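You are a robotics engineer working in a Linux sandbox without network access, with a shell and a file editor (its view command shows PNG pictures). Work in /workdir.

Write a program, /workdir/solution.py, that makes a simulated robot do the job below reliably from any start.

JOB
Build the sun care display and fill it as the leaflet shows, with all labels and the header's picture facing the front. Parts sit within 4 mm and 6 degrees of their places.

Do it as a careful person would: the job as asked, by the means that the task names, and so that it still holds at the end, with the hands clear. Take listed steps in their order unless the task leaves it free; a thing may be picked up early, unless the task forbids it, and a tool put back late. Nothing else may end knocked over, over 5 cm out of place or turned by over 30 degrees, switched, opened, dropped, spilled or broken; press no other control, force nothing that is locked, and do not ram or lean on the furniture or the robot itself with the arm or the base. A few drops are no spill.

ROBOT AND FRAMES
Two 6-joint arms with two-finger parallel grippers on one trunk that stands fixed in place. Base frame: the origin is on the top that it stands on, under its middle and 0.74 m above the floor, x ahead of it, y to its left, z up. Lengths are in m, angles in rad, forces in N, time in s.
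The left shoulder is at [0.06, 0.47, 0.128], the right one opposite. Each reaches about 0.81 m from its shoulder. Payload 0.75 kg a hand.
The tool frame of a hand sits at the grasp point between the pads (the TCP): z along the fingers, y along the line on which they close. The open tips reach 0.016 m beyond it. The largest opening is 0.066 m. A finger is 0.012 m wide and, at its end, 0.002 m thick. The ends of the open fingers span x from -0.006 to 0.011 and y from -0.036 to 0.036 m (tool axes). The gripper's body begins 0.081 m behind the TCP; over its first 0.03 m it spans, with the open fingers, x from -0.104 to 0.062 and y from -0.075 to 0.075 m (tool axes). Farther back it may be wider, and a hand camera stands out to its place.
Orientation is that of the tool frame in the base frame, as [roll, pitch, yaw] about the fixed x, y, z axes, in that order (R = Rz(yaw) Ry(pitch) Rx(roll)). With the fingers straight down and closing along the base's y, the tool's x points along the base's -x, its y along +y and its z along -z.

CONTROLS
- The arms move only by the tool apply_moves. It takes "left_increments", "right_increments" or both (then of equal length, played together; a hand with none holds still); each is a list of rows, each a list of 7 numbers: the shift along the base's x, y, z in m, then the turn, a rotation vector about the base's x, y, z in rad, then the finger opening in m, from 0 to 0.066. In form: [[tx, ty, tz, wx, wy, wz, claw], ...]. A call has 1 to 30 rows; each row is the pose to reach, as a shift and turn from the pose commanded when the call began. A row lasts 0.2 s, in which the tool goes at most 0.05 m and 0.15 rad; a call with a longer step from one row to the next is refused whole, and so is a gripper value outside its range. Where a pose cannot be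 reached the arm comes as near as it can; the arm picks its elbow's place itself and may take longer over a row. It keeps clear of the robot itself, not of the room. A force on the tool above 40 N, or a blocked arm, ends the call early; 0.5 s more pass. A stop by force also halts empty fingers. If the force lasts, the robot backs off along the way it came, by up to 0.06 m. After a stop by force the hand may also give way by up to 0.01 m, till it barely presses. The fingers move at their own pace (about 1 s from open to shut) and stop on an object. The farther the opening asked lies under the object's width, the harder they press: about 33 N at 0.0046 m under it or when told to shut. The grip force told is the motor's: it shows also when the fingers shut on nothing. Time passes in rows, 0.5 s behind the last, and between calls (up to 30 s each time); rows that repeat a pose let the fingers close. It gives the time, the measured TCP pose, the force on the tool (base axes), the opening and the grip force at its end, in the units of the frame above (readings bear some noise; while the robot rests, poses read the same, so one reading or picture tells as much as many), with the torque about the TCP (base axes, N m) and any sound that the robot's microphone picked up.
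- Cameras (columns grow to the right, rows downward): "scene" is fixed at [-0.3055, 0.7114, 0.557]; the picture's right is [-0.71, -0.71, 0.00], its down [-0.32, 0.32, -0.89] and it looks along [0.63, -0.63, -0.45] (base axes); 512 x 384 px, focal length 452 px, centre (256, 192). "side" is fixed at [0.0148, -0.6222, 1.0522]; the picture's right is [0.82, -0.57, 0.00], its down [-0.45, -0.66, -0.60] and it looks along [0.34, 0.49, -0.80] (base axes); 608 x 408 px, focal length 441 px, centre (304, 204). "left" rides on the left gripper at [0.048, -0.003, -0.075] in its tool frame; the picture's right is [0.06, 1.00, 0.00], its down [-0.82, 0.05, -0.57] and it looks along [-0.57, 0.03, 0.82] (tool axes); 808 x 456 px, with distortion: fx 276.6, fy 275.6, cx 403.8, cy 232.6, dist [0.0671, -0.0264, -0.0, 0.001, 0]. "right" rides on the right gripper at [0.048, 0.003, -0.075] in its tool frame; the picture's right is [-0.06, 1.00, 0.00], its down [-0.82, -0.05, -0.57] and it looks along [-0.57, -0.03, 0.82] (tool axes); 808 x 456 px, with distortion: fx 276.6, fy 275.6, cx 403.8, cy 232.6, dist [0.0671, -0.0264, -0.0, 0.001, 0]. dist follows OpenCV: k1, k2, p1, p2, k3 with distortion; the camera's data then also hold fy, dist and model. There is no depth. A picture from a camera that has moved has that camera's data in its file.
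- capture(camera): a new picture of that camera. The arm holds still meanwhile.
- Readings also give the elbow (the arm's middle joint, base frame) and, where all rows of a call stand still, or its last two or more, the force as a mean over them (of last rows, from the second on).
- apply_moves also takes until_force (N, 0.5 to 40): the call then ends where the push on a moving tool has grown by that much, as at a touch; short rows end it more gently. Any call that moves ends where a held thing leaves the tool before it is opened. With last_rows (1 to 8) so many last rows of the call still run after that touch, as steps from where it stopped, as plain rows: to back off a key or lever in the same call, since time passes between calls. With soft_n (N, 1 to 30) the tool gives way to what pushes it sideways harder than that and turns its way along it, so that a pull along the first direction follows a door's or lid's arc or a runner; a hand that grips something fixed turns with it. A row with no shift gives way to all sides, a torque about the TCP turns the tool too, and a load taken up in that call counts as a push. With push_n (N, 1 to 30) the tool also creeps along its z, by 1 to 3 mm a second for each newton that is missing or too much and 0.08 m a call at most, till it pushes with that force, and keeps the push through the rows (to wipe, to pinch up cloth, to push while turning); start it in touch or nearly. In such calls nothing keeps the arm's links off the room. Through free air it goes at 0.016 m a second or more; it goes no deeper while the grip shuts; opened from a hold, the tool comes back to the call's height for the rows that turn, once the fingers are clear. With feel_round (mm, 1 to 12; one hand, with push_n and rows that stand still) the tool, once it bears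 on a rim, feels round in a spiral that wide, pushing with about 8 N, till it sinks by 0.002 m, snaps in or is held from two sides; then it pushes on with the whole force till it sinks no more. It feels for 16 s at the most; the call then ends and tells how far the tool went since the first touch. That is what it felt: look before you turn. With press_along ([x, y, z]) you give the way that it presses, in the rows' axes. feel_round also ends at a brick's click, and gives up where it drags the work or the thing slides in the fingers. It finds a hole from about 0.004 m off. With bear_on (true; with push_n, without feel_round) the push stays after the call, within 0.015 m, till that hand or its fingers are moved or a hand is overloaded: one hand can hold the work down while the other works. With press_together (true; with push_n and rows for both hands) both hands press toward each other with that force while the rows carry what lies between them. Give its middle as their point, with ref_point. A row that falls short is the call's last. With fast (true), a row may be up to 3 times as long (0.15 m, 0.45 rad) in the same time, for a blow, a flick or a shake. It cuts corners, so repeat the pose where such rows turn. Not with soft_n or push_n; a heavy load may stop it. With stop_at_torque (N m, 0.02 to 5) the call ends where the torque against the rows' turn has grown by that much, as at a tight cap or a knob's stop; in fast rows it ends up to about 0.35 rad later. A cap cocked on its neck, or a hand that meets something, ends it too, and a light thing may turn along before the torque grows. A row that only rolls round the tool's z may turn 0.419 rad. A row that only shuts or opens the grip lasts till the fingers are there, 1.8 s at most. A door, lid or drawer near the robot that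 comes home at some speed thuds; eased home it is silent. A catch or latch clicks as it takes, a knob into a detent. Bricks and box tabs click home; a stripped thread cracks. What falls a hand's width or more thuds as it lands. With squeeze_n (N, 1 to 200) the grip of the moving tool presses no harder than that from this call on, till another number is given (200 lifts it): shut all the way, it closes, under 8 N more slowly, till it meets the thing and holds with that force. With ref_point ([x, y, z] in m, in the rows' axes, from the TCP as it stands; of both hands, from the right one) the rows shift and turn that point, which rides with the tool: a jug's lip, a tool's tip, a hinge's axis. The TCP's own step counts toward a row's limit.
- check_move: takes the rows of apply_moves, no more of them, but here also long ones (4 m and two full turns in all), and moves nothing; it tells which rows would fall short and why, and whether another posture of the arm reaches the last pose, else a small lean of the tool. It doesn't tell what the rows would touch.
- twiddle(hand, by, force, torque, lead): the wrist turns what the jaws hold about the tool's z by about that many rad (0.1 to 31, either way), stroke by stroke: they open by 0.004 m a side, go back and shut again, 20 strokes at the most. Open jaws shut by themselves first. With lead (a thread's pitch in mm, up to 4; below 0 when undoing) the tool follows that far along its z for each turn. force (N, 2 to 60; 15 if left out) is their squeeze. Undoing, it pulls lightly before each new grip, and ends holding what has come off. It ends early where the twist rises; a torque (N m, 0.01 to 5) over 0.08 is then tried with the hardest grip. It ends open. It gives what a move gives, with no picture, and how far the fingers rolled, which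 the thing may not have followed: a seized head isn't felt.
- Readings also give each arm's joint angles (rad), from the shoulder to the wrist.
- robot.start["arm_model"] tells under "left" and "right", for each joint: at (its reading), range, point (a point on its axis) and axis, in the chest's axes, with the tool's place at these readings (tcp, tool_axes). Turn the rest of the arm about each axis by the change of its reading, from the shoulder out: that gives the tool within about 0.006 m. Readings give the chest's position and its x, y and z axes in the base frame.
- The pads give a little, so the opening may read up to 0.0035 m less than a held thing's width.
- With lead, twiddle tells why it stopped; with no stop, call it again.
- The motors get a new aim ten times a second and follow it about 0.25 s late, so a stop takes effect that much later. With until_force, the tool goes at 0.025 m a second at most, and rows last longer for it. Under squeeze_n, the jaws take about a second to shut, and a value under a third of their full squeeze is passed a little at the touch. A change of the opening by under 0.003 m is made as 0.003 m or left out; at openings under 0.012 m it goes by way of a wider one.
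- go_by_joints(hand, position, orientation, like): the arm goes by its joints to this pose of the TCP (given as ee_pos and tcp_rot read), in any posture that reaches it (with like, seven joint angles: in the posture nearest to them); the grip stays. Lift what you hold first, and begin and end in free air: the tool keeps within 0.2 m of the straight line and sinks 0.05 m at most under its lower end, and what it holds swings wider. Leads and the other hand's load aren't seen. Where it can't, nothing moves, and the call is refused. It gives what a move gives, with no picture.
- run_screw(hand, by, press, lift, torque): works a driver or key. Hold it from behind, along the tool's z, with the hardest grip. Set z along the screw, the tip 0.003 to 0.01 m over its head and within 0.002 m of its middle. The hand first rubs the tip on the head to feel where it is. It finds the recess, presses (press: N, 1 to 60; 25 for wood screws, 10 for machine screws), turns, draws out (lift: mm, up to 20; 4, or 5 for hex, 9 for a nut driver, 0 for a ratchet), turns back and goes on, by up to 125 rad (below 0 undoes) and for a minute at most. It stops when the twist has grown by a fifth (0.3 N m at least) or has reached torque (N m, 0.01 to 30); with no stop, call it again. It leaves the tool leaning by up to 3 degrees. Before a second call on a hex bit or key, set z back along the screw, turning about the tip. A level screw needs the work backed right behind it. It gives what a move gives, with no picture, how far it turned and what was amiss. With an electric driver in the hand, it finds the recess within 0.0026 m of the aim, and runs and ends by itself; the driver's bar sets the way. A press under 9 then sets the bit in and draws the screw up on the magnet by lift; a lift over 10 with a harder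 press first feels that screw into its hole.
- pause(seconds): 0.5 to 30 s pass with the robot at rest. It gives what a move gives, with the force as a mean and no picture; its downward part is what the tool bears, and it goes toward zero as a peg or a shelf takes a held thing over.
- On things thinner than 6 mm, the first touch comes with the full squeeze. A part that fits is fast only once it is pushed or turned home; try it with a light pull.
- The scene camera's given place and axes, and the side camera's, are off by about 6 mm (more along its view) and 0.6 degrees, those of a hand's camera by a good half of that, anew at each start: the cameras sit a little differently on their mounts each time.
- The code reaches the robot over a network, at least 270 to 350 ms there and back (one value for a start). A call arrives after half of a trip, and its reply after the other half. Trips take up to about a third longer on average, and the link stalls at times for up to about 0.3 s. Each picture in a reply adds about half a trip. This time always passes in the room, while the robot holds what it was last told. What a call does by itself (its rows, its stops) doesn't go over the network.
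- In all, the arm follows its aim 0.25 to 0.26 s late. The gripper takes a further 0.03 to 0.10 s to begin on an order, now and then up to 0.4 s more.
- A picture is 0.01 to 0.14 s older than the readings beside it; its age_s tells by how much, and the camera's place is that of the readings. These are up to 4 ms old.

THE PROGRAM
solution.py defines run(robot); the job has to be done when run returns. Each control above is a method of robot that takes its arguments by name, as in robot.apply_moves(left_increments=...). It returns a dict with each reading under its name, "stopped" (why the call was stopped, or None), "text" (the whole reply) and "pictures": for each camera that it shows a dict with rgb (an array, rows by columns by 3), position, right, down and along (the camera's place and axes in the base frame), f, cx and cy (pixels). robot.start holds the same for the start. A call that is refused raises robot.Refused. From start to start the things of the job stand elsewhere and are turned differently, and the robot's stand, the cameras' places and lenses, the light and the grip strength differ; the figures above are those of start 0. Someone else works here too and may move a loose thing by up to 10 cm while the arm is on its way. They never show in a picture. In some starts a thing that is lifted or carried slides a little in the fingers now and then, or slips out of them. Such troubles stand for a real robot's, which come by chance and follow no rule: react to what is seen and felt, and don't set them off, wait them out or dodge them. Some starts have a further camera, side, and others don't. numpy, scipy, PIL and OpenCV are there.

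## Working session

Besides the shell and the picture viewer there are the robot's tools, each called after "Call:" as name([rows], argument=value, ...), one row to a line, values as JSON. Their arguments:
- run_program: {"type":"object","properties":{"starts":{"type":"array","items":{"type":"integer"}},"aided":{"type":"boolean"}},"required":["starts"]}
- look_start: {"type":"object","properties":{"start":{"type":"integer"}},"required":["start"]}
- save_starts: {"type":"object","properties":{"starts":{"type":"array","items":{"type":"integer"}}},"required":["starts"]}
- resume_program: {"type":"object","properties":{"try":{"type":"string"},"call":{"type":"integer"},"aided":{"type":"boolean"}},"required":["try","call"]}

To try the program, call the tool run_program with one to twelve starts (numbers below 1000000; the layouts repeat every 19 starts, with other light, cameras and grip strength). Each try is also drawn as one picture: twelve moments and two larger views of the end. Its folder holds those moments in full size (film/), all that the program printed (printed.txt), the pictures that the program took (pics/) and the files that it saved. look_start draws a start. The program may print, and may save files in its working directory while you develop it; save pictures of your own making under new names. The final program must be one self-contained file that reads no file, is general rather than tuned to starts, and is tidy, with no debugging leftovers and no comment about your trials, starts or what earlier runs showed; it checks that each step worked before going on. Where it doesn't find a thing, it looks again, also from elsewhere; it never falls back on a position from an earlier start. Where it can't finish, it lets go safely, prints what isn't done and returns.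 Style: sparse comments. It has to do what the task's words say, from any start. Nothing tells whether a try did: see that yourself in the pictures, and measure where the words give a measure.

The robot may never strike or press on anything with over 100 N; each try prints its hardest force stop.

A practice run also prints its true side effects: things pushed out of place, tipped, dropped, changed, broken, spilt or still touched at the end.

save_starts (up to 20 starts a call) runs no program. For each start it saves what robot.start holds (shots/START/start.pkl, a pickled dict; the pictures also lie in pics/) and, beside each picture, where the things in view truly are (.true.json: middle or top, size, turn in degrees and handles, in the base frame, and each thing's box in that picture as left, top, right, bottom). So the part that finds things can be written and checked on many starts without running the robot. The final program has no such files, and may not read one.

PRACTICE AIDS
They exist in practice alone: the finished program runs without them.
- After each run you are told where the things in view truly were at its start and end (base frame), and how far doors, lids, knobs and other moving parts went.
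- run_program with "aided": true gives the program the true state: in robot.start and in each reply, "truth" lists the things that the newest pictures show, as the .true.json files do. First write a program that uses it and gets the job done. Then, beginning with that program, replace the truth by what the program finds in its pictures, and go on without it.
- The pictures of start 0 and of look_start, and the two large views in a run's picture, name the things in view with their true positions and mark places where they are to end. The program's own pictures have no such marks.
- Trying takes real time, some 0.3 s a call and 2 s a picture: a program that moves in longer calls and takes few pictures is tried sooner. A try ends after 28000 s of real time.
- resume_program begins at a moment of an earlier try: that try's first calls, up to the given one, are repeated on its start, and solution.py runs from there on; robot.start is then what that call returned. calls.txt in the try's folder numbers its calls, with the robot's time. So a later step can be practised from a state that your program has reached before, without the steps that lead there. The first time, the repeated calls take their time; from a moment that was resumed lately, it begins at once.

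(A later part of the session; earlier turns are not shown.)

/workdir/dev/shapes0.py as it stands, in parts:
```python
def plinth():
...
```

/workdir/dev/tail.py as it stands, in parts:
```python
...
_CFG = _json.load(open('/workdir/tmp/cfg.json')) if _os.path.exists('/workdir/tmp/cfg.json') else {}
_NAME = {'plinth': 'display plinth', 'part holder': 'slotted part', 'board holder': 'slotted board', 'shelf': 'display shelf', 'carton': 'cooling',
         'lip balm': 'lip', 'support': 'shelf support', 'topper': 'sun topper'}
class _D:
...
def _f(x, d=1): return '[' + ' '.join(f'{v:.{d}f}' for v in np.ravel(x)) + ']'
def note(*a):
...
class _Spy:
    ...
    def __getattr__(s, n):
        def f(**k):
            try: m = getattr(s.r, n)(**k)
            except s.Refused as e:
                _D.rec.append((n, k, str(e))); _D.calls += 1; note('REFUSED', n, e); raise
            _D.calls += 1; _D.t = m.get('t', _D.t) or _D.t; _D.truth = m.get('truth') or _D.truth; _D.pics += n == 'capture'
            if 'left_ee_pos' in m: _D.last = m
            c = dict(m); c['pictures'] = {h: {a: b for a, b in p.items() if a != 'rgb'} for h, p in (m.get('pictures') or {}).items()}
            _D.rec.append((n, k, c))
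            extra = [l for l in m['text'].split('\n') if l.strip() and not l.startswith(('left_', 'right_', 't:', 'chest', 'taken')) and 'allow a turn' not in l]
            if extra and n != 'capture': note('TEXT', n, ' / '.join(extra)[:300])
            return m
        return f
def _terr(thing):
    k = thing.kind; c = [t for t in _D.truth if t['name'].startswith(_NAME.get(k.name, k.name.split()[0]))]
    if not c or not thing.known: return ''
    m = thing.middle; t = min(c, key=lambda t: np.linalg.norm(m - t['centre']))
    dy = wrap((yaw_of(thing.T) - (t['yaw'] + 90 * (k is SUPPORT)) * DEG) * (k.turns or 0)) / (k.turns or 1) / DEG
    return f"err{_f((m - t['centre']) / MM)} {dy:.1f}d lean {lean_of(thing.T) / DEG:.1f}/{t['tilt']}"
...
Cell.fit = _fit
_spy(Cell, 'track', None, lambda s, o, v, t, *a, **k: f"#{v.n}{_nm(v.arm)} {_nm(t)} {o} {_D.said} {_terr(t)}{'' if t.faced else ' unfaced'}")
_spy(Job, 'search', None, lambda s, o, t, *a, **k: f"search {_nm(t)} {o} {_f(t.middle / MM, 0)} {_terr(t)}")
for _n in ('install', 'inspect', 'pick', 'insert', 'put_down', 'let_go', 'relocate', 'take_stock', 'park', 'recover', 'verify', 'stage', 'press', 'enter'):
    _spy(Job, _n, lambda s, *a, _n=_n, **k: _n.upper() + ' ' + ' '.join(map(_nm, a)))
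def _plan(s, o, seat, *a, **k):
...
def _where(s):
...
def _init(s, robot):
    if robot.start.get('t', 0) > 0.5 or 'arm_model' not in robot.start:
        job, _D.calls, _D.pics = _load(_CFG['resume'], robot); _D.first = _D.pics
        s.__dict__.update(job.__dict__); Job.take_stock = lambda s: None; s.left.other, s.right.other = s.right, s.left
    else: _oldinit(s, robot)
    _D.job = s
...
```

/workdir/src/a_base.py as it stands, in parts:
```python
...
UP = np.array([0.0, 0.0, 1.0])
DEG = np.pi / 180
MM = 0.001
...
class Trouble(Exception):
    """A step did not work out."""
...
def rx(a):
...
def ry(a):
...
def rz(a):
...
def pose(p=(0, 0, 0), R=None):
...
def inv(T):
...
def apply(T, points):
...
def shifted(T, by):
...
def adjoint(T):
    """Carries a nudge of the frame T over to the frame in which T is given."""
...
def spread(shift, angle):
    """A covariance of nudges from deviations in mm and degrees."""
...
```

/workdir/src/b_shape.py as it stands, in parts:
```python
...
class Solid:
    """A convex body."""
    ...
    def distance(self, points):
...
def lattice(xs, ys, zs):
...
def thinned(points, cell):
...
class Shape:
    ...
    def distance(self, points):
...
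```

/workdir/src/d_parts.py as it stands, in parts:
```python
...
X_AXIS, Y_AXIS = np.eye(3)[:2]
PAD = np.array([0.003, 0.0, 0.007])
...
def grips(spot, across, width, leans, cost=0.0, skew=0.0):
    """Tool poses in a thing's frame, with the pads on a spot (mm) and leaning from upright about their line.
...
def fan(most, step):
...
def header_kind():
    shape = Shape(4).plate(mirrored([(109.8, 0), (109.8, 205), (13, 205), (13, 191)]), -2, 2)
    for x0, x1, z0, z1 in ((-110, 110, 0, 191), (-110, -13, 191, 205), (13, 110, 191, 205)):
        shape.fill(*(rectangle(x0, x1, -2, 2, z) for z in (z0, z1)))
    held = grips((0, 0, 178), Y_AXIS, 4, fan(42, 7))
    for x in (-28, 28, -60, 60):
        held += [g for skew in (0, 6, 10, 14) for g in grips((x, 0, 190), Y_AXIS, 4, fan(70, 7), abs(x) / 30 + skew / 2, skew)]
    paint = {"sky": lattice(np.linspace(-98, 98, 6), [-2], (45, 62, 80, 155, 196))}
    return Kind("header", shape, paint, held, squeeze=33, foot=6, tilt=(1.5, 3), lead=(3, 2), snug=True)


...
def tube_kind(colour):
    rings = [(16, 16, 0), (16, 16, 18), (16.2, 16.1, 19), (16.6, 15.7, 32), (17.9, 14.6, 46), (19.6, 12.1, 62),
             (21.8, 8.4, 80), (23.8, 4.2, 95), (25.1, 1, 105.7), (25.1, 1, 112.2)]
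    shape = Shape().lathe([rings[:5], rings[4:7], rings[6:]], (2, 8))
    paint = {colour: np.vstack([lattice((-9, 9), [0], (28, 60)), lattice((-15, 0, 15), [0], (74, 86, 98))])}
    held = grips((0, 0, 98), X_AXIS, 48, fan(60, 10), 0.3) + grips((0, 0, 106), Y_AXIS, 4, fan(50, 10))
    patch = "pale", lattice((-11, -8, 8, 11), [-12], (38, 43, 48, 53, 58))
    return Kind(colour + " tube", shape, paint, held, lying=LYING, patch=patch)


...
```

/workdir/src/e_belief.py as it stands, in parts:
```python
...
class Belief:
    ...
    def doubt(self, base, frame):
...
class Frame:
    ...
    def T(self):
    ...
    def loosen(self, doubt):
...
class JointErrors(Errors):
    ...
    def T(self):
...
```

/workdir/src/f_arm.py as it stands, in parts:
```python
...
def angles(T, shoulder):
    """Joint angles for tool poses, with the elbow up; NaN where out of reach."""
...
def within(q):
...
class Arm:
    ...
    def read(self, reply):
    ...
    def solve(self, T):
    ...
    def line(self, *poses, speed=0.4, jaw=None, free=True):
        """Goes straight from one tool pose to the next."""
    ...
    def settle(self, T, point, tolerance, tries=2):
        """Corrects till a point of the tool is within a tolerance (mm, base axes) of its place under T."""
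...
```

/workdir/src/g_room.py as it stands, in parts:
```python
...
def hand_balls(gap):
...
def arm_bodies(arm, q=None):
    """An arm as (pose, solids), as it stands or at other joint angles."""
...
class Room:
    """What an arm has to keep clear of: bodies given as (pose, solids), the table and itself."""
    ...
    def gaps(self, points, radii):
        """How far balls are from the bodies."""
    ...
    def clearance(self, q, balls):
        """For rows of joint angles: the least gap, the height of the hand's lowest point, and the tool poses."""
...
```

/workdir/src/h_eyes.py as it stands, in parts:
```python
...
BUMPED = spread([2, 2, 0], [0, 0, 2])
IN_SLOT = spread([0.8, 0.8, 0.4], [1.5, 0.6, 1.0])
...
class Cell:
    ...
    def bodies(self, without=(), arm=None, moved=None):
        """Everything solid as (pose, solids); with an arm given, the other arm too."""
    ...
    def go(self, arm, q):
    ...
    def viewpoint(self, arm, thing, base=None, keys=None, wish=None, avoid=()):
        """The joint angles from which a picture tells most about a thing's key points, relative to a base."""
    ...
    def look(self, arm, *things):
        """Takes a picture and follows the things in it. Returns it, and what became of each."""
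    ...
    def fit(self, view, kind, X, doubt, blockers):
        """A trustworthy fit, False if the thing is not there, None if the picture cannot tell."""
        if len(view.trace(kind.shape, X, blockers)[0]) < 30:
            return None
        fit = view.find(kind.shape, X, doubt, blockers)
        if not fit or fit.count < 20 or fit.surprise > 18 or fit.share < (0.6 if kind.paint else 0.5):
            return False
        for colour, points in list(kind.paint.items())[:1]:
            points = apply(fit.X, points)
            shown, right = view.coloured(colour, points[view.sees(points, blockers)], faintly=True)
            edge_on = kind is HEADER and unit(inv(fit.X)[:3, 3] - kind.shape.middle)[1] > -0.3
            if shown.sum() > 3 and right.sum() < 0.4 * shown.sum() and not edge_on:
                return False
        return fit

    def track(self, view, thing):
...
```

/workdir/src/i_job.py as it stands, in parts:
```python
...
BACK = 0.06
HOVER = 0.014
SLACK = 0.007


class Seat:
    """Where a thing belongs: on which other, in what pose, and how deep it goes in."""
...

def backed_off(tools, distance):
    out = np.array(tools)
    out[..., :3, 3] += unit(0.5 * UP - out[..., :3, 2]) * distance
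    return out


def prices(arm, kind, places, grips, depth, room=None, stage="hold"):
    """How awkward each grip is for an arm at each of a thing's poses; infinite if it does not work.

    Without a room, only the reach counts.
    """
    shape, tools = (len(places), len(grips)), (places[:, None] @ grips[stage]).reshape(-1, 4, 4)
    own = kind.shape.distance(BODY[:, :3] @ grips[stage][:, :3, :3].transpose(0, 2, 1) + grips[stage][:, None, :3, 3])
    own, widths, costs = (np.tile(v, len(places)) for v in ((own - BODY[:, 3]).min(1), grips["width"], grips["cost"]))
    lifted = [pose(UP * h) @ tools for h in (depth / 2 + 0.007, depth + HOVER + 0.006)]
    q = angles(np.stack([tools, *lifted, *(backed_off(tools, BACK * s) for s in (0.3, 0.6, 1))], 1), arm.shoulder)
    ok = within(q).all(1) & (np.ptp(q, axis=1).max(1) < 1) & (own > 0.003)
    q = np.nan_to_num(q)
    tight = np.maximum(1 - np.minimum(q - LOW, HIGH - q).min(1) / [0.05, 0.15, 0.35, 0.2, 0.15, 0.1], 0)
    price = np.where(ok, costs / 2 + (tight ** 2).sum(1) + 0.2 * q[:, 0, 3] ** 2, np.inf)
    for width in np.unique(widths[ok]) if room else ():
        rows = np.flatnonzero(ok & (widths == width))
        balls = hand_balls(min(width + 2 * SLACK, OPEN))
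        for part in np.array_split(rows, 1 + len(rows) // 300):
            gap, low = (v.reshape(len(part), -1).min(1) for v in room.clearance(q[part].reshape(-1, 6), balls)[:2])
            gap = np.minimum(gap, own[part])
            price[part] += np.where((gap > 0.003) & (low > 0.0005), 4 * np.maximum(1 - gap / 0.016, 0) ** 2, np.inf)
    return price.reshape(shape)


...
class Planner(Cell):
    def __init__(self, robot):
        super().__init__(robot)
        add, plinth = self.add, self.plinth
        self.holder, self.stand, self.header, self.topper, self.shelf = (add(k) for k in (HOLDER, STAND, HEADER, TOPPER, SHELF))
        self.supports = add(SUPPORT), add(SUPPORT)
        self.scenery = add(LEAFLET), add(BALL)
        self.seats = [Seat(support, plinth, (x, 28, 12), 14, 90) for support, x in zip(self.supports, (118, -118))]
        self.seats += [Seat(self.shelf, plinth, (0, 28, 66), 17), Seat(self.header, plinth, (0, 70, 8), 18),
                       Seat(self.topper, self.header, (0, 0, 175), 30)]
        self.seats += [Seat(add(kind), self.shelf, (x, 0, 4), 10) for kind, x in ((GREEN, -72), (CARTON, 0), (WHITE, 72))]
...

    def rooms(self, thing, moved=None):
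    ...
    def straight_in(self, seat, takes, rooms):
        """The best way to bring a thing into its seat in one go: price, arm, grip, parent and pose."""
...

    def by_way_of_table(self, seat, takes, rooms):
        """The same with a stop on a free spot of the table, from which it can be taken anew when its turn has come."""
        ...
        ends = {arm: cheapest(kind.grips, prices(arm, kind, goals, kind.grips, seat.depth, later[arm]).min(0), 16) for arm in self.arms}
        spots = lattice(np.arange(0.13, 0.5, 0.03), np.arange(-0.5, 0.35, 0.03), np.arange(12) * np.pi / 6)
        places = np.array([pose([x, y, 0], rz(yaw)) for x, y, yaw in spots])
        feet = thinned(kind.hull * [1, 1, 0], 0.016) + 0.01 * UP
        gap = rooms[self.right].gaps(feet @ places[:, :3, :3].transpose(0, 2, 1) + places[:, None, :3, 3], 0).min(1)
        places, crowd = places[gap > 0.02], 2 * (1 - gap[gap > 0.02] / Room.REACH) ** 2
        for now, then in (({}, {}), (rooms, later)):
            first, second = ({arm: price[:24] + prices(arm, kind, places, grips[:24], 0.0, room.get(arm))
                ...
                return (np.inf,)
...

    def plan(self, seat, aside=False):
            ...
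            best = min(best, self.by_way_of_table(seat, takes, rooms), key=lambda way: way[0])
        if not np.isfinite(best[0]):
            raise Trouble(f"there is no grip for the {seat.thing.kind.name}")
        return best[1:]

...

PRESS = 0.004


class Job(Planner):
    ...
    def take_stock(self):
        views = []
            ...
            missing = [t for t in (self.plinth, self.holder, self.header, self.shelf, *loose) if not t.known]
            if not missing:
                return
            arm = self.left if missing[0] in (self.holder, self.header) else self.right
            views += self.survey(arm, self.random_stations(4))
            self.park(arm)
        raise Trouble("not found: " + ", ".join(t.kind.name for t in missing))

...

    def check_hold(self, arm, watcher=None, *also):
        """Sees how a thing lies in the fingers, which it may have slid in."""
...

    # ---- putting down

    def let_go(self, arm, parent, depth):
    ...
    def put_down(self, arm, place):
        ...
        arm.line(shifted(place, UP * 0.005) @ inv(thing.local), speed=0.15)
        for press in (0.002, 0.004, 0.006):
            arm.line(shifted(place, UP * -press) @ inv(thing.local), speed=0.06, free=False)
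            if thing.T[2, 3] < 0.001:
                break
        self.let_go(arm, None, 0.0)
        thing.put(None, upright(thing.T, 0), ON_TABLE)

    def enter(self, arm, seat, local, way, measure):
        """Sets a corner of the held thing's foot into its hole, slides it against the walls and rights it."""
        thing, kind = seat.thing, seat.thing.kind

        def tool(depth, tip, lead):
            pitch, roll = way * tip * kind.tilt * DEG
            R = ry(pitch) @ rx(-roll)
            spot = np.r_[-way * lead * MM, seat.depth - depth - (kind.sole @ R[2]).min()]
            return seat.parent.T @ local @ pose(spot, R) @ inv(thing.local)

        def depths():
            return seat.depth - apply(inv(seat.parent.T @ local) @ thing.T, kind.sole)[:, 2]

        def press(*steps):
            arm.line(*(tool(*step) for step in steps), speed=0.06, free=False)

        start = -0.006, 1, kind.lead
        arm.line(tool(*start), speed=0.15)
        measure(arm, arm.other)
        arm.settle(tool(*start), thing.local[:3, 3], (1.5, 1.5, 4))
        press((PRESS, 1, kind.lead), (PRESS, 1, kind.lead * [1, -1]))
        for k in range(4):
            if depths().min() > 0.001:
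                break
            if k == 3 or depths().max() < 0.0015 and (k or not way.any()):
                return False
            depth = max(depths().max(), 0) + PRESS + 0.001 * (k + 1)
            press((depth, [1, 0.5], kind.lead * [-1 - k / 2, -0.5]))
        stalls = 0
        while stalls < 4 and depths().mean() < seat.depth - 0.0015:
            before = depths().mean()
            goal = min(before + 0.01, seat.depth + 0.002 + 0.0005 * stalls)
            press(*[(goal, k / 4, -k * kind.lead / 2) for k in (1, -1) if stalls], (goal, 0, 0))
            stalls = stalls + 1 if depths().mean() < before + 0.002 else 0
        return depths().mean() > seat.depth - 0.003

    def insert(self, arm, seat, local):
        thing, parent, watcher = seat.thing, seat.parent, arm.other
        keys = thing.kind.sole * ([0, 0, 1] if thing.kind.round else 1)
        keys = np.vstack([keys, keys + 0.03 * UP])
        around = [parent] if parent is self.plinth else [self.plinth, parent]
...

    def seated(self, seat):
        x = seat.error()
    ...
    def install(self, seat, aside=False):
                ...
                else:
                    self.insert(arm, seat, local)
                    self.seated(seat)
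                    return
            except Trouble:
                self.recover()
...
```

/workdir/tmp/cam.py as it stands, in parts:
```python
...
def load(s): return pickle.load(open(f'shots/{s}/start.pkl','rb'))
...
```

```bash
cd /workdir && cat > dev/lg.sh <<'E'
#!/bin/sh
# lg.sh RUN [from-pattern] : compact log
awk "/${2:-TAKE_STOCK|INSTALL}/,0" runs/$1/log.txt | grep -E "INSTALL|plan |ENTER|seated|TROUBLE|TEXT|False|RELOC|RECOVER|REFUSED|PUT_DOWN|press|jaw . 0.0${3:+|$3}" | cut -c1-${W:-150}
E
chmod +x dev/lg.sh; for r in 017_start8 017_start4 017_start1; do echo == $r; dev/lg.sh $r TAKE_STOCK search | grep -v "^$" | sed 's/  */ /g'; done
```

```text
== 017_start8
 10 21.7 search plinth True [342 -7 14] err[7.1 12.9 1.0] -0.2d lean 0.0/0
 38 103.3 search header True [575 138 109] err[17.7 0.9 0.5] 0.6d lean 0.0/2
 38 103.3 search leaflet True [651 -384 132] 
 38 103.3 search ball True [636 446 55] 
 38 103.3 search part holder True [331 342 11] err[4.7 -0.7 0.0] -0.5d lean 0.0/0
 38 103.3 search shelf True [197 -322 7] err[3.5 -0.5 0.0] -0.3d lean 0.0/0
 38 103.3 search green bottle True [335 -248 44] err[4.0 -1.8 0.2] 178.8d lean 0.0/0
 38 103.3 search carton True [429 -559 41] err[3.1 -1.2 0.1] -179.5d lean 0.0/0
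 38 103.3 search white bottle True [425 -337 44] err[2.6 -2.7 0.2] 136.4d lean 0.0/0
 38 103.3 search yellow tube True [349 -478 56] err[3.0 -1.1 0.1] 175.8d lean 0.0/0
 38 103.3 search orange tube True [482 -95 56] err[3.2 -2.1 0.1] -0.5d lean 0.0/0
 38 103.3 search blue tube True [494 -289 56] err[2.3 -2.6 0.1] 0.1d lean 0.0/0
 38 103.3 search lip balm True [576 -54 35] err[5.2 -3.3 0.1] 0.0d lean 0.0/0
 38 103.3 search lip balm True [503 -403 35] err[4.5 0.5 0.1] 0.0d lean 0.0/0
 38 103.3 INSTALL support
 40 136.7 plan L w56 spot[0 0 42] z[0.00 -0.59 -0.81] x[0.00 0.81 -0.59] 
 46 152.9 jaw L 0.0 -> 55.0 22.3N 
 53 172.9 ENTER L support 
 57 183.0 press L miss[1.1 -2.0 0.3] at[-1.4 -0.0 -1.2 -7.2 5.7 0.2] F[12 -19 -1]
 58 186.2 press L miss[-3.1 -1.2 -0.3] at[-0.6 -0.2 -6.6 -3.8 6.1 -0.3] F[-10 14 -1]
 59 191.1 press L miss[0.5 -0.3 2.9] at[0.5 -0.3 -13.1 -0.3 0.1 0.1] F[4 -7 -1]
 65 197.5 seated support True [0.5 -0.8 -0.2 -0.6 -0.0 -0.0]
 65 197.5 INSTALL support
 68 210.4 plan L w6 spot[0 0 46] z[0.00 0.00 -1.00] x[-1.00 0.00 0.00] 
 74 224.9 jaw L 0.0 -> 4.8 26.4N 
 80 242.4 ENTER L support 
 84 252.9 press L miss[-0.4 -1.6 2.3] at[-2.9 0.4 0.7 -7.3 5.9 0.4] F[7 -9 1]
 85 256.2 press L miss[-2.6 -0.8 0.8] at[-0.1 0.2 -3.6 -3.7 6.1 -0.0] F[-8 6 -2]
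 86 261.1 press L miss[0.2 -0.0 1.4] at[0.2 -0.0 -12.3 -0.3 0.2 -0.0] F[5 -6 -1]
 87 262.9 press L miss[-0.0 -0.3 2.9] at[-0.0 -0.3 -13.1 -0.2 -0.2 -0.2] F[2 -3 13]
 93 270.8 seated support True [0.3 0.1 -0.7 0.4 -0.2 -0.1]
 93 270.8 INSTALL shelf
 96 283.2 plan R w56 spot[0 0 11] z[-0.12 0.00 -0.99] x[0.99 0.00 -0.12] 
 103 302.3 jaw R 0.0 -> 55.4 25.4N 
 110 324.6 ENTER R shelf 
 114 333.1 press R miss[-0.9 -0.9 -3.0] at[0.9 -0.9 -7.0 -0.3 -0.5 0.0] F[-1 -3 0]
 115 335.5 press R miss[-0.5 0.7 0.1] at[-0.7 -0.5 -16.9 -0.2 -0.1 -0.1] F[4 5 10]
 121 342.0 seated shelf True [-0.3 -0.6 -0.2 -0.0 -0.0 -0.0]
 121 342.0 INSTALL orange tube
 124 356.4 plan R w4 spot[0 0 106] z[0.17 0.00 -0.98] x[-0.98 0.00 -0.17] STAGE [250 -380]
 133 380.4 jaw R 0.0 -> 9.1 16.4N 
 135 383.2 PUT_DOWN R 
 139 397.1 press R miss[3.1 0.9 4.0] z 2.0 F[-0 -2 19]
 140 399.1 press R miss[6.2 1.9 6.2] z 2.2 F[-1 -2 24]
 141 401.4 press R miss[8.4 4.0 8.4] z 2.4 F[-2 -0 27]
 144 408.0 INSTALL header
 147 416.8 plan L w4 spot[0 0 178] z[0.67 0.00 -0.74] x[0.74 0.00 0.67] 
 154 435.1 jaw L 0.0 -> 3.1 33.4N 
 164 465.4 ENTER L header 
 168 473.8 press L miss[0.3 -0.5 -0.6] at[-2.5 2.3 -1.6 -3.0 1.3 0.2] F[-11 10 -5]
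 169 476.2 press L miss[1.2 3.6 -2.6] at[-0.6 2.2 -8.9 -1.7 1.8 0.1] F[10 -8 2]
 170 478.8 press L miss[0.0 0.4 -0.7] at[-0.4 0.0 -19.6 -0.3 0.2 0.1] F[10 -9 2]
 176 486.3 seated header True [-0.2 0.2 -1.9 1.9 -0.0 -0.0]
 176 486.3 INSTALL topper
 179 498.2 plan L w12 spot[0 0 39] z[0.57 0.00 -0.82] x[-0.82 0.00 -0.57] 
 187 518.8 jaw L 0.0 -> 11.0 21.5N 
 197 544.4 ENTER L topper 
 197 544.4 TROUBLE the way is out of reach line
 197 544.4 RECOVER 
 197 544.4 TROUBLE stuck recover
== 017_start4
 10 23.1 search plinth True [335 79 14] err[0.3 -1.3 1.0] 0.3d lean 0.0/0
 38 106.6 search header True [619 173 109] err[4.0 3.4 0.5] 0.2d lean 0.0/2
 38 106.6 search leaflet True [665 -266 132] 
 38 106.6 search ball True [619 511 55] 
 38 106.6 search part holder True [237 424 11] err[0.1 -0.8 0.0] 0.2d lean 0.0/0
 38 106.6 search shelf True [287 -343 7] err[4.8 -0.4 0.0] -0.0d lean 0.0/0
 38 106.6 search green bottle True [509 -243 44] err[5.8 -0.7 0.2] -86.9d lean 0.0/0
 38 106.6 search carton True [438 -313 41] err[4.3 0.8 0.1] 0.5d lean 0.0/0
 38 106.6 search white bottle True [432 -381 44] err[4.9 0.6 0.2] -25.6d lean 0.0/0
 38 106.6 search yellow tube True [178 -313 56] err[2.7 -3.0 0.1] -179.4d lean 0.0/0
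 38 106.6 search orange tube True [404 -137 56] err[3.9 -0.4 0.1] 0.5d lean 0.0/0
 38 106.6 search blue tube True [212 -123 56] err[4.2 0.1 0.1] 180.0d lean 0.0/0
 38 106.6 search lip balm True [492 -384 35] err[6.4 1.5 0.1] 0.0d lean 0.0/0
 38 106.6 search lip balm True [441 -220 35] err[4.0 0.1 0.1] 0.0d lean 0.0/0
 38 106.6 INSTALL support
 40 139.8 plan L w6 spot[0 0 46] z[-0.34 0.00 -0.94] x[-0.94 0.00 0.34] 
 46 155.0 jaw L 0.0 -> 5.0 26.4N 
 53 179.0 ENTER L support 
 57 189.6 press L miss[-0.2 1.7 -0.4] at[-2.3 0.3 -1.9 -7.5 5.8 0.1] F[-7 21 -1]
 58 193.1 press L miss[2.5 1.7 -0.1] at[-0.0 -0.7 -7.2 -3.9 6.1 0.5] F[10 -16 1]
 59 198.0 press L miss[-0.3 0.6 1.7] at[0.3 -0.6 -14.3 -0.1 0.2 0.1] F[0 -3 -2]
 65 205.5 seated support True [-0.4 -0.1 -0.4 -0.3 0.3 0.1]
 65 205.5 INSTALL support
 68 219.2 plan L w6 spot[0 0 46] z[0.00 0.00 -1.00] x[-1.00 0.00 0.00] 
 74 236.2 jaw L 0.0 -> 5.0 25.7N 
 80 254.6 ENTER L support 
 84 264.9 press L miss[1.7 -3.5 5.0] at[-0.8 -1.5 3.4 -7.8 5.5 0.3] F[6 -5 5]
 85 268.5 press L miss[-2.0 -1.0 -0.4] at[0.5 -0.0 -3.1 -3.7 6.3 0.1] F[-9 5 -0]
 86 270.6 press L miss[-4.0 -1.6 1.3] at[-0.3 -0.6 -8.0 -3.6 6.6 0.3] F[-4 -0 6]
 87 275.5 press L miss[1.1 -0.6 4.3] at[1.1 -0.6 -11.7 -0.3 -0.5 -0.1] F[6 -5 4]
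 88 277.4 press L miss[1.1 -0.7 4.1] at[1.1 -0.7 -11.9 -0.5 -0.4 0.2] F[-3 3 12]
 89 283.1 press L miss[0.8 -0.7 5.3] at[0.8 -0.7 -11.2 -0.3 -0.6 0.0] F[2 -2 0]
 90 289.0 press L miss[1.4 -0.9 4.9] at[1.4 -0.9 -12.1 -0.3 -0.7 -0.0] F[-3 1 13]
 91 295.0 press L miss[1.2 -0.8 5.7] at[1.2 -0.8 -11.8 -0.4 -0.6 0.0] F[4 -4 1]
 97 302.2 seated support True [-0.1 -0.2 0.0 0.3 0.0 0.2]
 97 302.2 INSTALL shelf
 100 314.8 plan R w56 spot[0 0 11] z[0.47 0.00 -0.88] x[-0.88 0.00 -0.47] 
 105 327.0 #41R shelf False n236 s0.98 u0.6 d[0.1 -0.2 0.4 -0.1 0.0 -0.2] err[5.5 -0.0 0.0] 0.3d lean 0.0/0
 105 327.0 TROUBLE the shelf is not between the fingers pick
 105 327.0 RECOVER 
 107 334.9 plan R w56 spot[0 0 11] z[0.47 0.00 -0.88] x[-0.88 0.00 -0.47] 
 113 350.9 jaw R 0.0 -> 55.5 26.1N 
 119 370.4 ENTER R shelf 
 124 381.8 press R miss[-0.8 -0.4 -0.4] at[-0.4 0.8 -4.4 0.1 0.4 -0.2] F[5 6 1]
 125 384.3 press R miss[-0.5 0.1 -1.4] at[0.1 0.5 -15.8 0.1 0.3 0.0] F[1 1 2]
 131 391.3 seated shelf True [-0.1 0.1 0.0 0.3 0.1 0.1]
 131 391.3 INSTALL header
 134 406.3 plan L w4 spot[0 0 178] z[0.67 0.00 -0.74] x[0.74 0.00 0.67] 
 140 423.1 jaw L 0.0 -> 3.1 32.8N 
 150 452.7 ENTER L header 
 155 465.0 press L miss[-1.5 0.8 -1.2] at[-3.9 0.5 -2.3 -3.2 1.8 -0.2] F[-10 5 -4]
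 156 467.3 press L miss[0.1 0.8 1.1] at[2.2 1.1 -6.8 -1.6 1.6 -0.1] F[9 -6 3]
 157 470.0 press L miss[0.1 -4.2 7.8] at[4.2 0.1 -9.0 0.5 -0.7 0.1] F[8 -7 6]
 158 472.5 press L miss[0.9 -6.0 8.3] at[6.0 0.8 -10.7 0.6 -1.1 -0.0] F[1 -1 10]
 159 476.0 press L miss[0.5 -6.2 9.8] at[6.2 0.4 -10.7 0.6 -1.2 -0.0] F[-7 5 4]
 160 479.7 press L miss[0.7 -6.5 10.1] at[6.5 0.7 -10.6 0.7 -1.3 0.1] F[-7 5 4]
 161 483.3 press L miss[0.7 -5.9 10.0] at[5.9 0.6 -10.6 0.6 -1.2 -0.1] F[-8 5 5]
 162 486.2 ENTER L header 
 165 488.9 #64R header False n114 s0.45 u15.2 d[-12.0 0.2 0.0 -0.1 3.8 -0.1] err[1.2 -6.9 -1.0] 0.3d lean 2.6/6
 167 497.8 press L miss[3.5 0.3 1.4] at[2.8 1.5 0.4 3.7 -1.5 -0.1] F[8 -6 1]
 168 500.5 press L miss[1.5 -2.2 5.8] at[-0.8 0.5 1.1 2.1 -1.8 -0.4] F[-7 2 2]
 169 502.6 press L miss[2.1 -5.2 5.5] at[0.7 1.0 -0.1 2.0 -2.3 -0.1] F[3 -4 8]
 170 504.9 press L miss[3.4 -7.8 8.5] at[1.8 2.3 -0.3 2.3 -2.6 -0.0] F[3 -5 13]
 171 507.4 ENTER L header 
 177 519.8 press L miss[2.9 -1.2 2.7] at[-1.8 0.8 1.7 3.3 1.1 0.2] F[10 -4 2]
 178 522.4 press L miss[2.5 0.5 4.5] at[2.5 1.5 1.9 2.0 1.2 0.2] F[-7 9 1]
 179 524.6 ENTER L header 
 185 537.6 press L miss[-1.4 -0.8 -0.6] at[3.8 0.6 -1.7 -3.1 -1.6 0.0] F[-9 4 -2]
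 186 539.9 press L miss[-0.7 -1.6 -0.5] at[-1.4 0.3 -7.4 -1.8 -1.7 0.1] F[8 -8 -1]
 187 542.5 press L miss[0.8 1.4 0.1] at[-1.4 0.8 -17.3 0.1 0.2 -0.2] F[6 -3 -1]
 193 551.2 seated header True [-0.5 -0.1 -1.1 1.4 0.2 0.0]
 193 551.2 INSTALL topper
 196 563.8 plan L w12 spot[0 0 39] z[0.24 0.00 -0.97] x[-0.97 0.00 -0.24] 
 202 581.0 jaw L 0.0 -> 10.9 22.0N 
 208 599.1 ENTER L topper 
 208 599.1 TROUBLE the way is out of reach line
 208 599.1 RECOVER 
 208 599.1 TROUBLE stuck recover
== 017_start1
 10 22.2 search plinth True [338 63 14] err[2.7 -17.1 1.0] 1.1d lean 0.0/0
 38 104.4 search header True [599 239 109] err[8.6 10.3 0.5] 0.1d lean 0.0/2
 38 104.4 search leaflet True [656 -268 132] 
 38 104.4 search ball True [603 508 55] 
 38 104.4 search part holder True [360 374 11] err[-8.0 1.5 0.0] 0.4d lean 0.0/0
 38 104.4 search shelf True [145 -124 7] err[-4.7 -0.3 0.0] -0.3d lean 0.0/0
 38 104.4 search green bottle True [474 -3 44] err[-6.4 0.3 0.2] -151.3d lean 0.0/0
 38 104.4 search carton True [433 -181 41] err[-5.2 0.4 0.1] 179.9d lean 0.0/0
 38 104.4 search white bottle True [451 -374 44] err[-5.9 2.0 0.2] 134.2d lean 0.0/0
 38 104.4 search yellow tube True [458 -304 56] err[-5.9 1.5 0.1] -179.8d lean 0.0/0
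 38 104.4 search orange tube True [502 -155 56] err[-3.6 0.8 0.1] 1.8d lean 0.0/0
 38 104.4 search blue tube True [300 -207 56] err[-5.6 -1.0 0.1] 0.8d lean 0.0/0
 38 104.4 search lip balm True [468 -78 35] err[-4.7 0.6 0.1] 0.0d lean 0.0/0
 38 104.4 search lip balm True [268 -353 35] err[-3.2 1.3 0.1] 0.0d lean 0.0/0
 38 104.4 INSTALL support
 40 138.0 plan L w6 spot[0 0 46] z[0.34 0.00 -0.94] x[-0.94 0.00 -0.34] 
 46 152.3 jaw L 0.0 -> 5.0 22.7N 
 53 172.9 ENTER L support 
 57 183.2 press L miss[1.1 -3.0 5.4] at[-1.4 -1.0 3.9 -7.5 5.8 0.5] F[7 -13 4]
 58 186.7 press L miss[-3.0 -1.1 -0.3] at[-0.5 -0.1 -3.0 -3.6 6.3 0.0] F[-8 14 -2]
 59 189.0 press L miss[-4.7 -1.9 0.4] at[-1.0 -0.8 -8.6 -3.3 6.4 -0.3] F[-2 -1 9]
 60 193.9 press L miss[-0.3 -1.2 4.1] at[-0.3 -1.2 -11.9 -0.4 0.2 -0.1] F[-1 0 9]
 61 195.7 press L miss[0.1 -1.2 4.1] at[0.1 -1.2 -11.9 -0.3 -0.4 -0.1] F[0 -0 8]
 62 201.4 press L miss[0.6 -0.8 4.8] at[0.6 -0.8 -11.7 -0.3 -0.4 0.1] F[0 -5 4]
 63 207.0 press L miss[0.8 -0.9 5.3] at[0.8 -0.9 -11.7 -0.2 -0.5 -0.0] F[5 -12 4]
 64 212.9 press L miss[0.8 -0.9 6.0] at[0.8 -0.9 -11.5 -0.4 -0.3 0.0] F[5 -12 4]
 70 220.4 seated support True [0.3 -0.5 0.2 -0.1 0.1 -0.3]
 70 220.4 INSTALL support
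 73 234.7 plan L w6 spot[0 0 46] z[0.00 0.00 -1.00] x[-1.00 0.00 0.00] 
 79 250.2 jaw L 0.0 -> 5.0 22.8N 
 86 273.2 ENTER L support 
 90 283.4 press L miss[1.2 1.6 -0.4] at[-3.7 0.4 -1.9 -7.2 6.1 0.4] F[-7 9 1]
 91 286.7 press L miss[2.9 1.2 2.1] at[-0.4 -0.2 -5.0 -3.5 6.3 0.2] F[9 -7 -0]
 92 291.6 press L miss[0.3 -0.2 0.9] at[-0.3 0.2 -14.1 0.1 0.2 -0.1] F[-7 7 2]
 98 298.6 seated support True [-0.2 -0.3 -0.7 -0.3 -0.4 -0.1]
 98 298.6 INSTALL shelf
 102 314.0 plan R w56 spot[0 0 11] z[0.36 0.00 -0.93] x[-0.93 0.00 -0.36] 
 108 328.6 jaw R 0.0 -> 55.4 22.6N 
 114 345.2 ENTER R shelf 
 118 353.8 press R miss[1.2 0.4 -1.8] at[0.4 -1.2 -5.8 0.1 -0.0 -0.1] F[8 13 -0]
 119 356.3 press R miss[0.1 0.3 -0.0] at[0.3 -0.1 -15.9 0.0 -0.0 -0.2] F[10 14 2]
 125 362.7 seated shelf True [0.5 0.3 0.1 -0.1 0.1 -0.2]
 125 362.7 INSTALL header
 128 376.0 plan L w4 spot[0 0 178] z[0.47 0.00 -0.88] x[-0.88 0.00 -0.47] 
 135 392.4 jaw L 0.0 -> 3.3 23.3N 
 145 422.4 ENTER L header 
 149 431.8 press L miss[-0.7 0.0 -1.6] at[-3.0 1.3 -2.6 -3.0 1.7 0.0] F[-7 6 -2]
 150 434.0 press L miss[1.2 2.9 -2.3] at[0.1 2.2 -10.3 -1.6 1.9 0.2] F[11 -7 2]
 151 436.7 press L miss[0.8 0.7 0.6] at[-0.7 0.8 -19.4 0.0 0.1 0.0] F[9 -8 4]
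 157 444.1 seated header True [-0.1 0.1 -1.8 0.6 -0.2 -0.1]
 157 444.1 INSTALL topper
 160 457.9 plan L w12 spot[0 0 39] z[0.24 0.00 -0.97] x[-0.97 0.00 -0.24] 
 167 473.6 jaw L 0.0 -> 10.9 22.8N 
 177 497.1 ENTER L topper 
 177 497.1 TROUBLE the way is out of reach line
 177 497.1 RECOVER 
 177 497.1 TROUBLE stuck recover
```

```bash
cd /workdir && python3 - <<'E'
import re
p='src/i_job.py';s=open(p).read()
def rep(a,b):
    global s
    assert s.count(a)==1,a
    s=s.replace(a,b)
rep('''SLACK = 0.007
''','''SLACK = 0.007
WAYS = np.array([(1, 1), (-1, 1), (1, -1), (-1, -1)])
''')
rep('''def backed_off(''','''def entry(kind, way, depth, tip=1, lead=1):
    """A thing's pose over the mouth of its hole: tipped one way, shifted against it, its lowest corner at a depth."""
    pitch, roll = way * tip * kind.tilt * DEG
    R = ry(pitch) @ rx(-roll)
    return pose(np.r_[-way * lead * kind.lead * MM, -depth - (kind.sole @ R[2]).min()], R)


def backed_off(''')
rep('''    for width in np.unique(widths[ok]) if room else ():
''','''    if depth and stage == "hold":
        tipped = [places[:, None] @ pose(UP * depth) @ entry(kind, way, -0.006, 1.3) @ grips[stage] for way in WAYS]
        price += np.array([np.inf, 3, 1.2, 0.6, 0])[within(angles(np.array(tipped), arm.shoulder)).sum(0).ravel()]
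    for width in np.unique(widths[ok]) if room else ():
''')
rep('Seat(self.header, plinth, (0, 70, 8), 18)','Seat(self.header, plinth, (0, 70, 6.4), 19.6)')
rep('''        spots = lattice(np.arange(0.13, 0.5, 0.03), np.arange(-0.5, 0.35, 0.03), np.arange(12) * np.pi / 6)
        places = np.array([pose([x, y, 0], rz(yaw)) for x, y, yaw in spots])
        feet = thinned(kind.hull * [1, 1, 0], 0.016) + 0.01 * UP
        gap = rooms[self.right].gaps(feet @ places[:, :3, :3].transpose(0, 2, 1) + places[:, None, :3, 3], 0).min(1)
        places, crowd = places[gap > 0.02], 2 * (1 - gap[gap > 0.02] / Room.REACH) ** 2
''','''        places, crowd = self.free_places(kind, rooms[self.right])
''')
rep('''    def by_way_of_table(''','''    def free_places(self, kind, room):
        """Upright poses on the part of the table that is known to bear things, and how crowded each is."""
        spots = lattice(np.arange(0.13, 0.56, 0.03), np.arange(-0.6, 0.5, 0.03), np.arange(12) * np.pi / 6)
        places = np.array([pose([x, y, 0], rz(yaw)) for x, y, yaw in spots[self.table.distance(spots * [1, 1, 0]) < -0.015]])
        feet = thinned(kind.hull * [1, 1, 0], 0.016) + 0.01 * UP
        gap = room.gaps(feet @ places[:, :3, :3].transpose(0, 2, 1) + places[:, None, :3, 3], 0).min(1)
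        return places[gap > 0.02], 2 * (1 - gap[gap > 0.02] / Room.REACH) ** 2

    def by_way_of_table(''')
rep('''        add, plinth = self.add, self.plinth
''','''        add, plinth, self.table = self.add, self.plinth, None
''')
rep('''            if not missing:
                return
''','''            if not missing:
                feet = [t.middle for t in (self.holder, self.header, self.shelf, *loose)] + [a.shoulder for a in self.arms]
                self.table = Solid([[x, y, z] for x, y, _ in feet for z in (-1, 1)])
                return
''')
rep('''        if not np.isfinite(best[0]):
''','''        if best[0] > 6 and seat is self.seats[0] and seat.thing.parent is not self.plinth:
            best = min(best, self.straight_in(self.seats[1], takes, rooms), key=lambda way: way[0])
        if not np.isfinite(best[0]):
''')
a=s.index('    def check_hold(');b=s.index('    # ---- putting down')
s=s[:a]+'''    def check_hold(self, arm, watcher=None, also=(), pressed=False):
        """Sees how a thing lies in the fingers, which it may have slid in."""
        thing = arm.load
        if arm.gap < max(arm.width - 0.006, 0.0005):
            raise Trouble(f"the {thing.kind.name} has slipped out")
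        A = adjoint(inv(thing.local) @ pose(PAD))
        view, seen = self.look(watcher or arm, *also)
        for slide in (SLIDES[pressed], SLIDES[2]):
            thing.loosen(A @ slide @ A.T)
            found = self.track(view, thing)
            if found is not False:
                break
        return found

'''+s[b:]
rep('''PRESS = 0.004
''','''PRESS = 0.004
SLIDES = spread([0.3, 0.1, 0.4], [0.2, 0.5, 0.2]), spread([0.8, 0.2, 1.2], [0.6, 1.5, 0.6]), spread([4, 0.3, 6], [2, 8, 3])
''')
rep('''        for press in (0.002, 0.004, 0.006):
            arm.line(shifted(place, UP * -press) @ inv(thing.local), speed=0.06, free=False)
            if thing.T[2, 3] < 0.001:
                break
''','''        for press in (0.001, 0.003, 0.005):
            before = thing.T[2, 3]
            arm.line(shifted(place, UP * -press) @ inv(thing.local), speed=0.06, free=False)
            if thing.T[2, 3] < 0.001 or before - 0.0005 < thing.T[2, 3] < 0.003:
                break
''')
a=s.index('    def enter(');b=s.index('    def seated(')
s=s[:a]+'''    def enter(self, arm, seat, local, way, measure):
        """Sets a corner of the held thing's foot into its hole, slides it against the walls and rights it."""
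        thing, kind = seat.thing, seat.thing.kind

        def tool(*step):
            return seat.parent.T @ local @ pose(UP * seat.depth) @ entry(kind, way, *step) @ inv(thing.local)

        def depths():
            return seat.depth - apply(inv(seat.parent.T @ local) @ thing.T, kind.sole)[:, 2]

        def press(*steps):
            arm.line(*(tool(*step) for step in steps), speed=0.06, free=False)

        arm.line(tool(-0.006), speed=0.15)
        measure(arm)
        measure(arm.other)
        arm.settle(tool(-0.006), thing.local[:3, 3], (1.5, 1.5, 4))
        press((PRESS - 0.001,), (PRESS + 0.001, 1, np.array([1, -1.3])))
        for k in range(4):
            measure(arm.other, True)
            if depths().min() > 0.001:
                break
            if k == 3 or depths().max() < 0.0015 and (k or not way.any()):
                return False
            press((max(depths().max(), 0) + PRESS + 0.001 * (k + 1), [1, 0.5], np.array([-1 - k / 2, -0.5])))
        stalls = 0
        while stalls < 4 and depths().mean() < seat.depth - 0.0012 - 0.0004 * stalls:
            before = depths().mean()
            goal = min(before + 0.012, seat.depth + 0.002 + 0.0005 * stalls)
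            press(*[(goal, k / 4, -k / 2) for k in (1, -1) if stalls > 1], (goal, 0, 0))
            measure(arm.other, True)
            stalls = stalls + 1 if depths().mean() < before + 0.002 else 0
        return depths().mean() > seat.depth - 0.003

    def ways(self, arm, seat, local):
        """The ways to tip a thing into its hole that the arm has room for, the roomiest first."""
        thing, found = seat.thing, []
        room, mouth = Room(arm, self.bodies([thing], arm)), seat.parent.T @ local @ pose(UP * seat.depth)
        for way in WAYS:
            tools = [mouth @ entry(thing.kind, way, depth, 1.15) @ inv(thing.local) for depth in (-0.007, 0.008)]
            q = angles(np.array(tools), arm.shoulder)
            gap = room.clearance(q, hand_balls(arm.gap))[0].min() if within(q).all() else 0
            if gap > 0.002:
                found.append((-min(gap, 0.008), len(found), way))
        return [way for *_, way in sorted(found)]

    def insert(self, arm, seat, local):
        thing, parent, watcher = seat.thing, seat.parent, arm.other
        keys = thing.kind.sole * ([0, 0, 1] if thing.kind.round else 1)
        keys = np.vstack([keys, keys + 0.03 * UP])
        around = [parent] if parent is self.plinth else [self.plinth, parent]

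        def tool(height):
            return parent.T @ local @ pose(UP * (seat.depth + height)) @ inv(thing.local)

        def measure(camera, pressed=False):
            return self.check_hold(arm, camera, around, pressed)

        self.go(arm, arm.solve(tool(HOVER)))
        self.plinth.loosen(BUMPED / 4)
        measure(arm)
        seated = tool(-seat.depth)
        avoid = [body for T in (seated, backed_off(seated, BACK)) for body in arm_bodies(arm, angles(T, arm.shoulder))]
        for attempt in range(3):
            self.go(watcher, self.viewpoint(watcher, thing, parent, keys, avoid=avoid))
            if measure(watcher) and (attempt or np.sqrt(np.diag(self.belief.doubt(parent, thing))[:2].max()) < 0.45 * MM):
                break
        for attempt in range(8):
            ways = [np.zeros(2)] * (not thing.kind.snug) + self.ways(arm, seat, local) or [np.zeros(2)]
            if self.enter(arm, seat, local, ways[attempt % len(ways)], measure):
                break
            arm.line(shifted(arm.tool, UP * max(tool(0.008)[2, 3] - arm.tool[2, 3], 0.008)), speed=0.1)
        else:
            raise Trouble(f"the {thing.kind.name} does not go in")
        self.let_go(arm, parent, seat.depth)
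        thing.loosen(IN_SLOT)
        self.look(watcher, *around, thing)
        self.look(arm, *around, thing)

'''+s[b:]
rep('''                    self.insert(arm, seat, local)
                    self.seated(seat)
                    return
''','''                    self.insert(arm, seat, local)
                    if self.seated(seat) or seat is not self.seats[0]:
                        return
''')
open(p,'w').write(s)
p='src/h_eyes.py';s=open(p).read()
rep('list(kind.paint.items())[:1]:','list(kind.paint.items())[:int(fit.share < 0.85)]:')
open(p,'w').write(s)
p='src/d_parts.py';s=open(p).read()
rep('grips((0, 0, 106), Y_AXIS, 4, fan(50, 10))','grips((0, 0, 106), Y_AXIS, 8, fan(50, 10))')
rep('tilt=(1.5, 3), lead=(3, 2)','tilt=(2.2, 3), lead=(1.5, 2)')
open(p,'w').write(s)
p='dev/tail.py';s=open(p).read()
rep("            if 'left_ee_pos' in m: _D.last = m\n","            if 'left_ee_pos' in m: _D.last = m\n            _moved(m.get('truth') or [])\n")
rep("def _terr(","""_seen = {}
def _moved(truth):
    for t in truth:
        if t['name'].startswith(('lip', 'shelf support')): continue
        old = _seen.get(t['name']); _seen[t['name']] = t
        held = _D.job and any(a.load and t['name'].startswith(_NAME.get(a.load.kind.name, a.load.kind.name.split()[0])) for a in _D.job.arms)
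        if old and not held and np.linalg.norm(np.subtract(old['centre'], t['centre'])) > 0.006: note('MOVED', t['name'], old['centre'], old['yaw'], t['centre'], t['yaw'], t['tilt'])
def _terr(""")
rep("lambda s, *a, _n=_n, **k: _n.upper() + ' ' + ' '.join(map(_nm, a)))","lambda s, *a, _n=_n, **k: _n.upper() + ' ' + ' '.join(map(_nm, a)) + (_f(a[3], 0) if _n == 'enter' else ''))")
rep("{_D.said} {_terr(t)}{'' if t.faced else ' unfaced'}","{_D.said} {_terr(t)}{'' if t.faced else ' unfaced'} {_where(t.parent.arm) if isinstance(t.parent, JointErrors) else ''}")
rep("s.left.other, s.right.other = s.right, s.left","s.left.other, s.right.other = s.right, s.left; exec(_CFG.get('fix', ''), globals(), dict(s=s))")
open(p,'w').write(s)
E
grep -n "CHECKPOINT" runs/017_start*/log.txt | grep -E "header|topper"; cat tmp/cfg.json
```

```text
runs/017_start1/log.txt:192: 125  362.7 CHECKPOINT header
runs/017_start1/log.txt:244: 157  444.1 CHECKPOINT topper
runs/017_start4/log.txt:207: 131  391.3 CHECKPOINT header
runs/017_start4/log.txt:299: 193  551.2 CHECKPOINT topper
runs/017_start8/log.txt:220: 144  408.0 CHECKPOINT header
runs/017_start8/log.txt:272: 176  486.3 CHECKPOINT topper
{}
```

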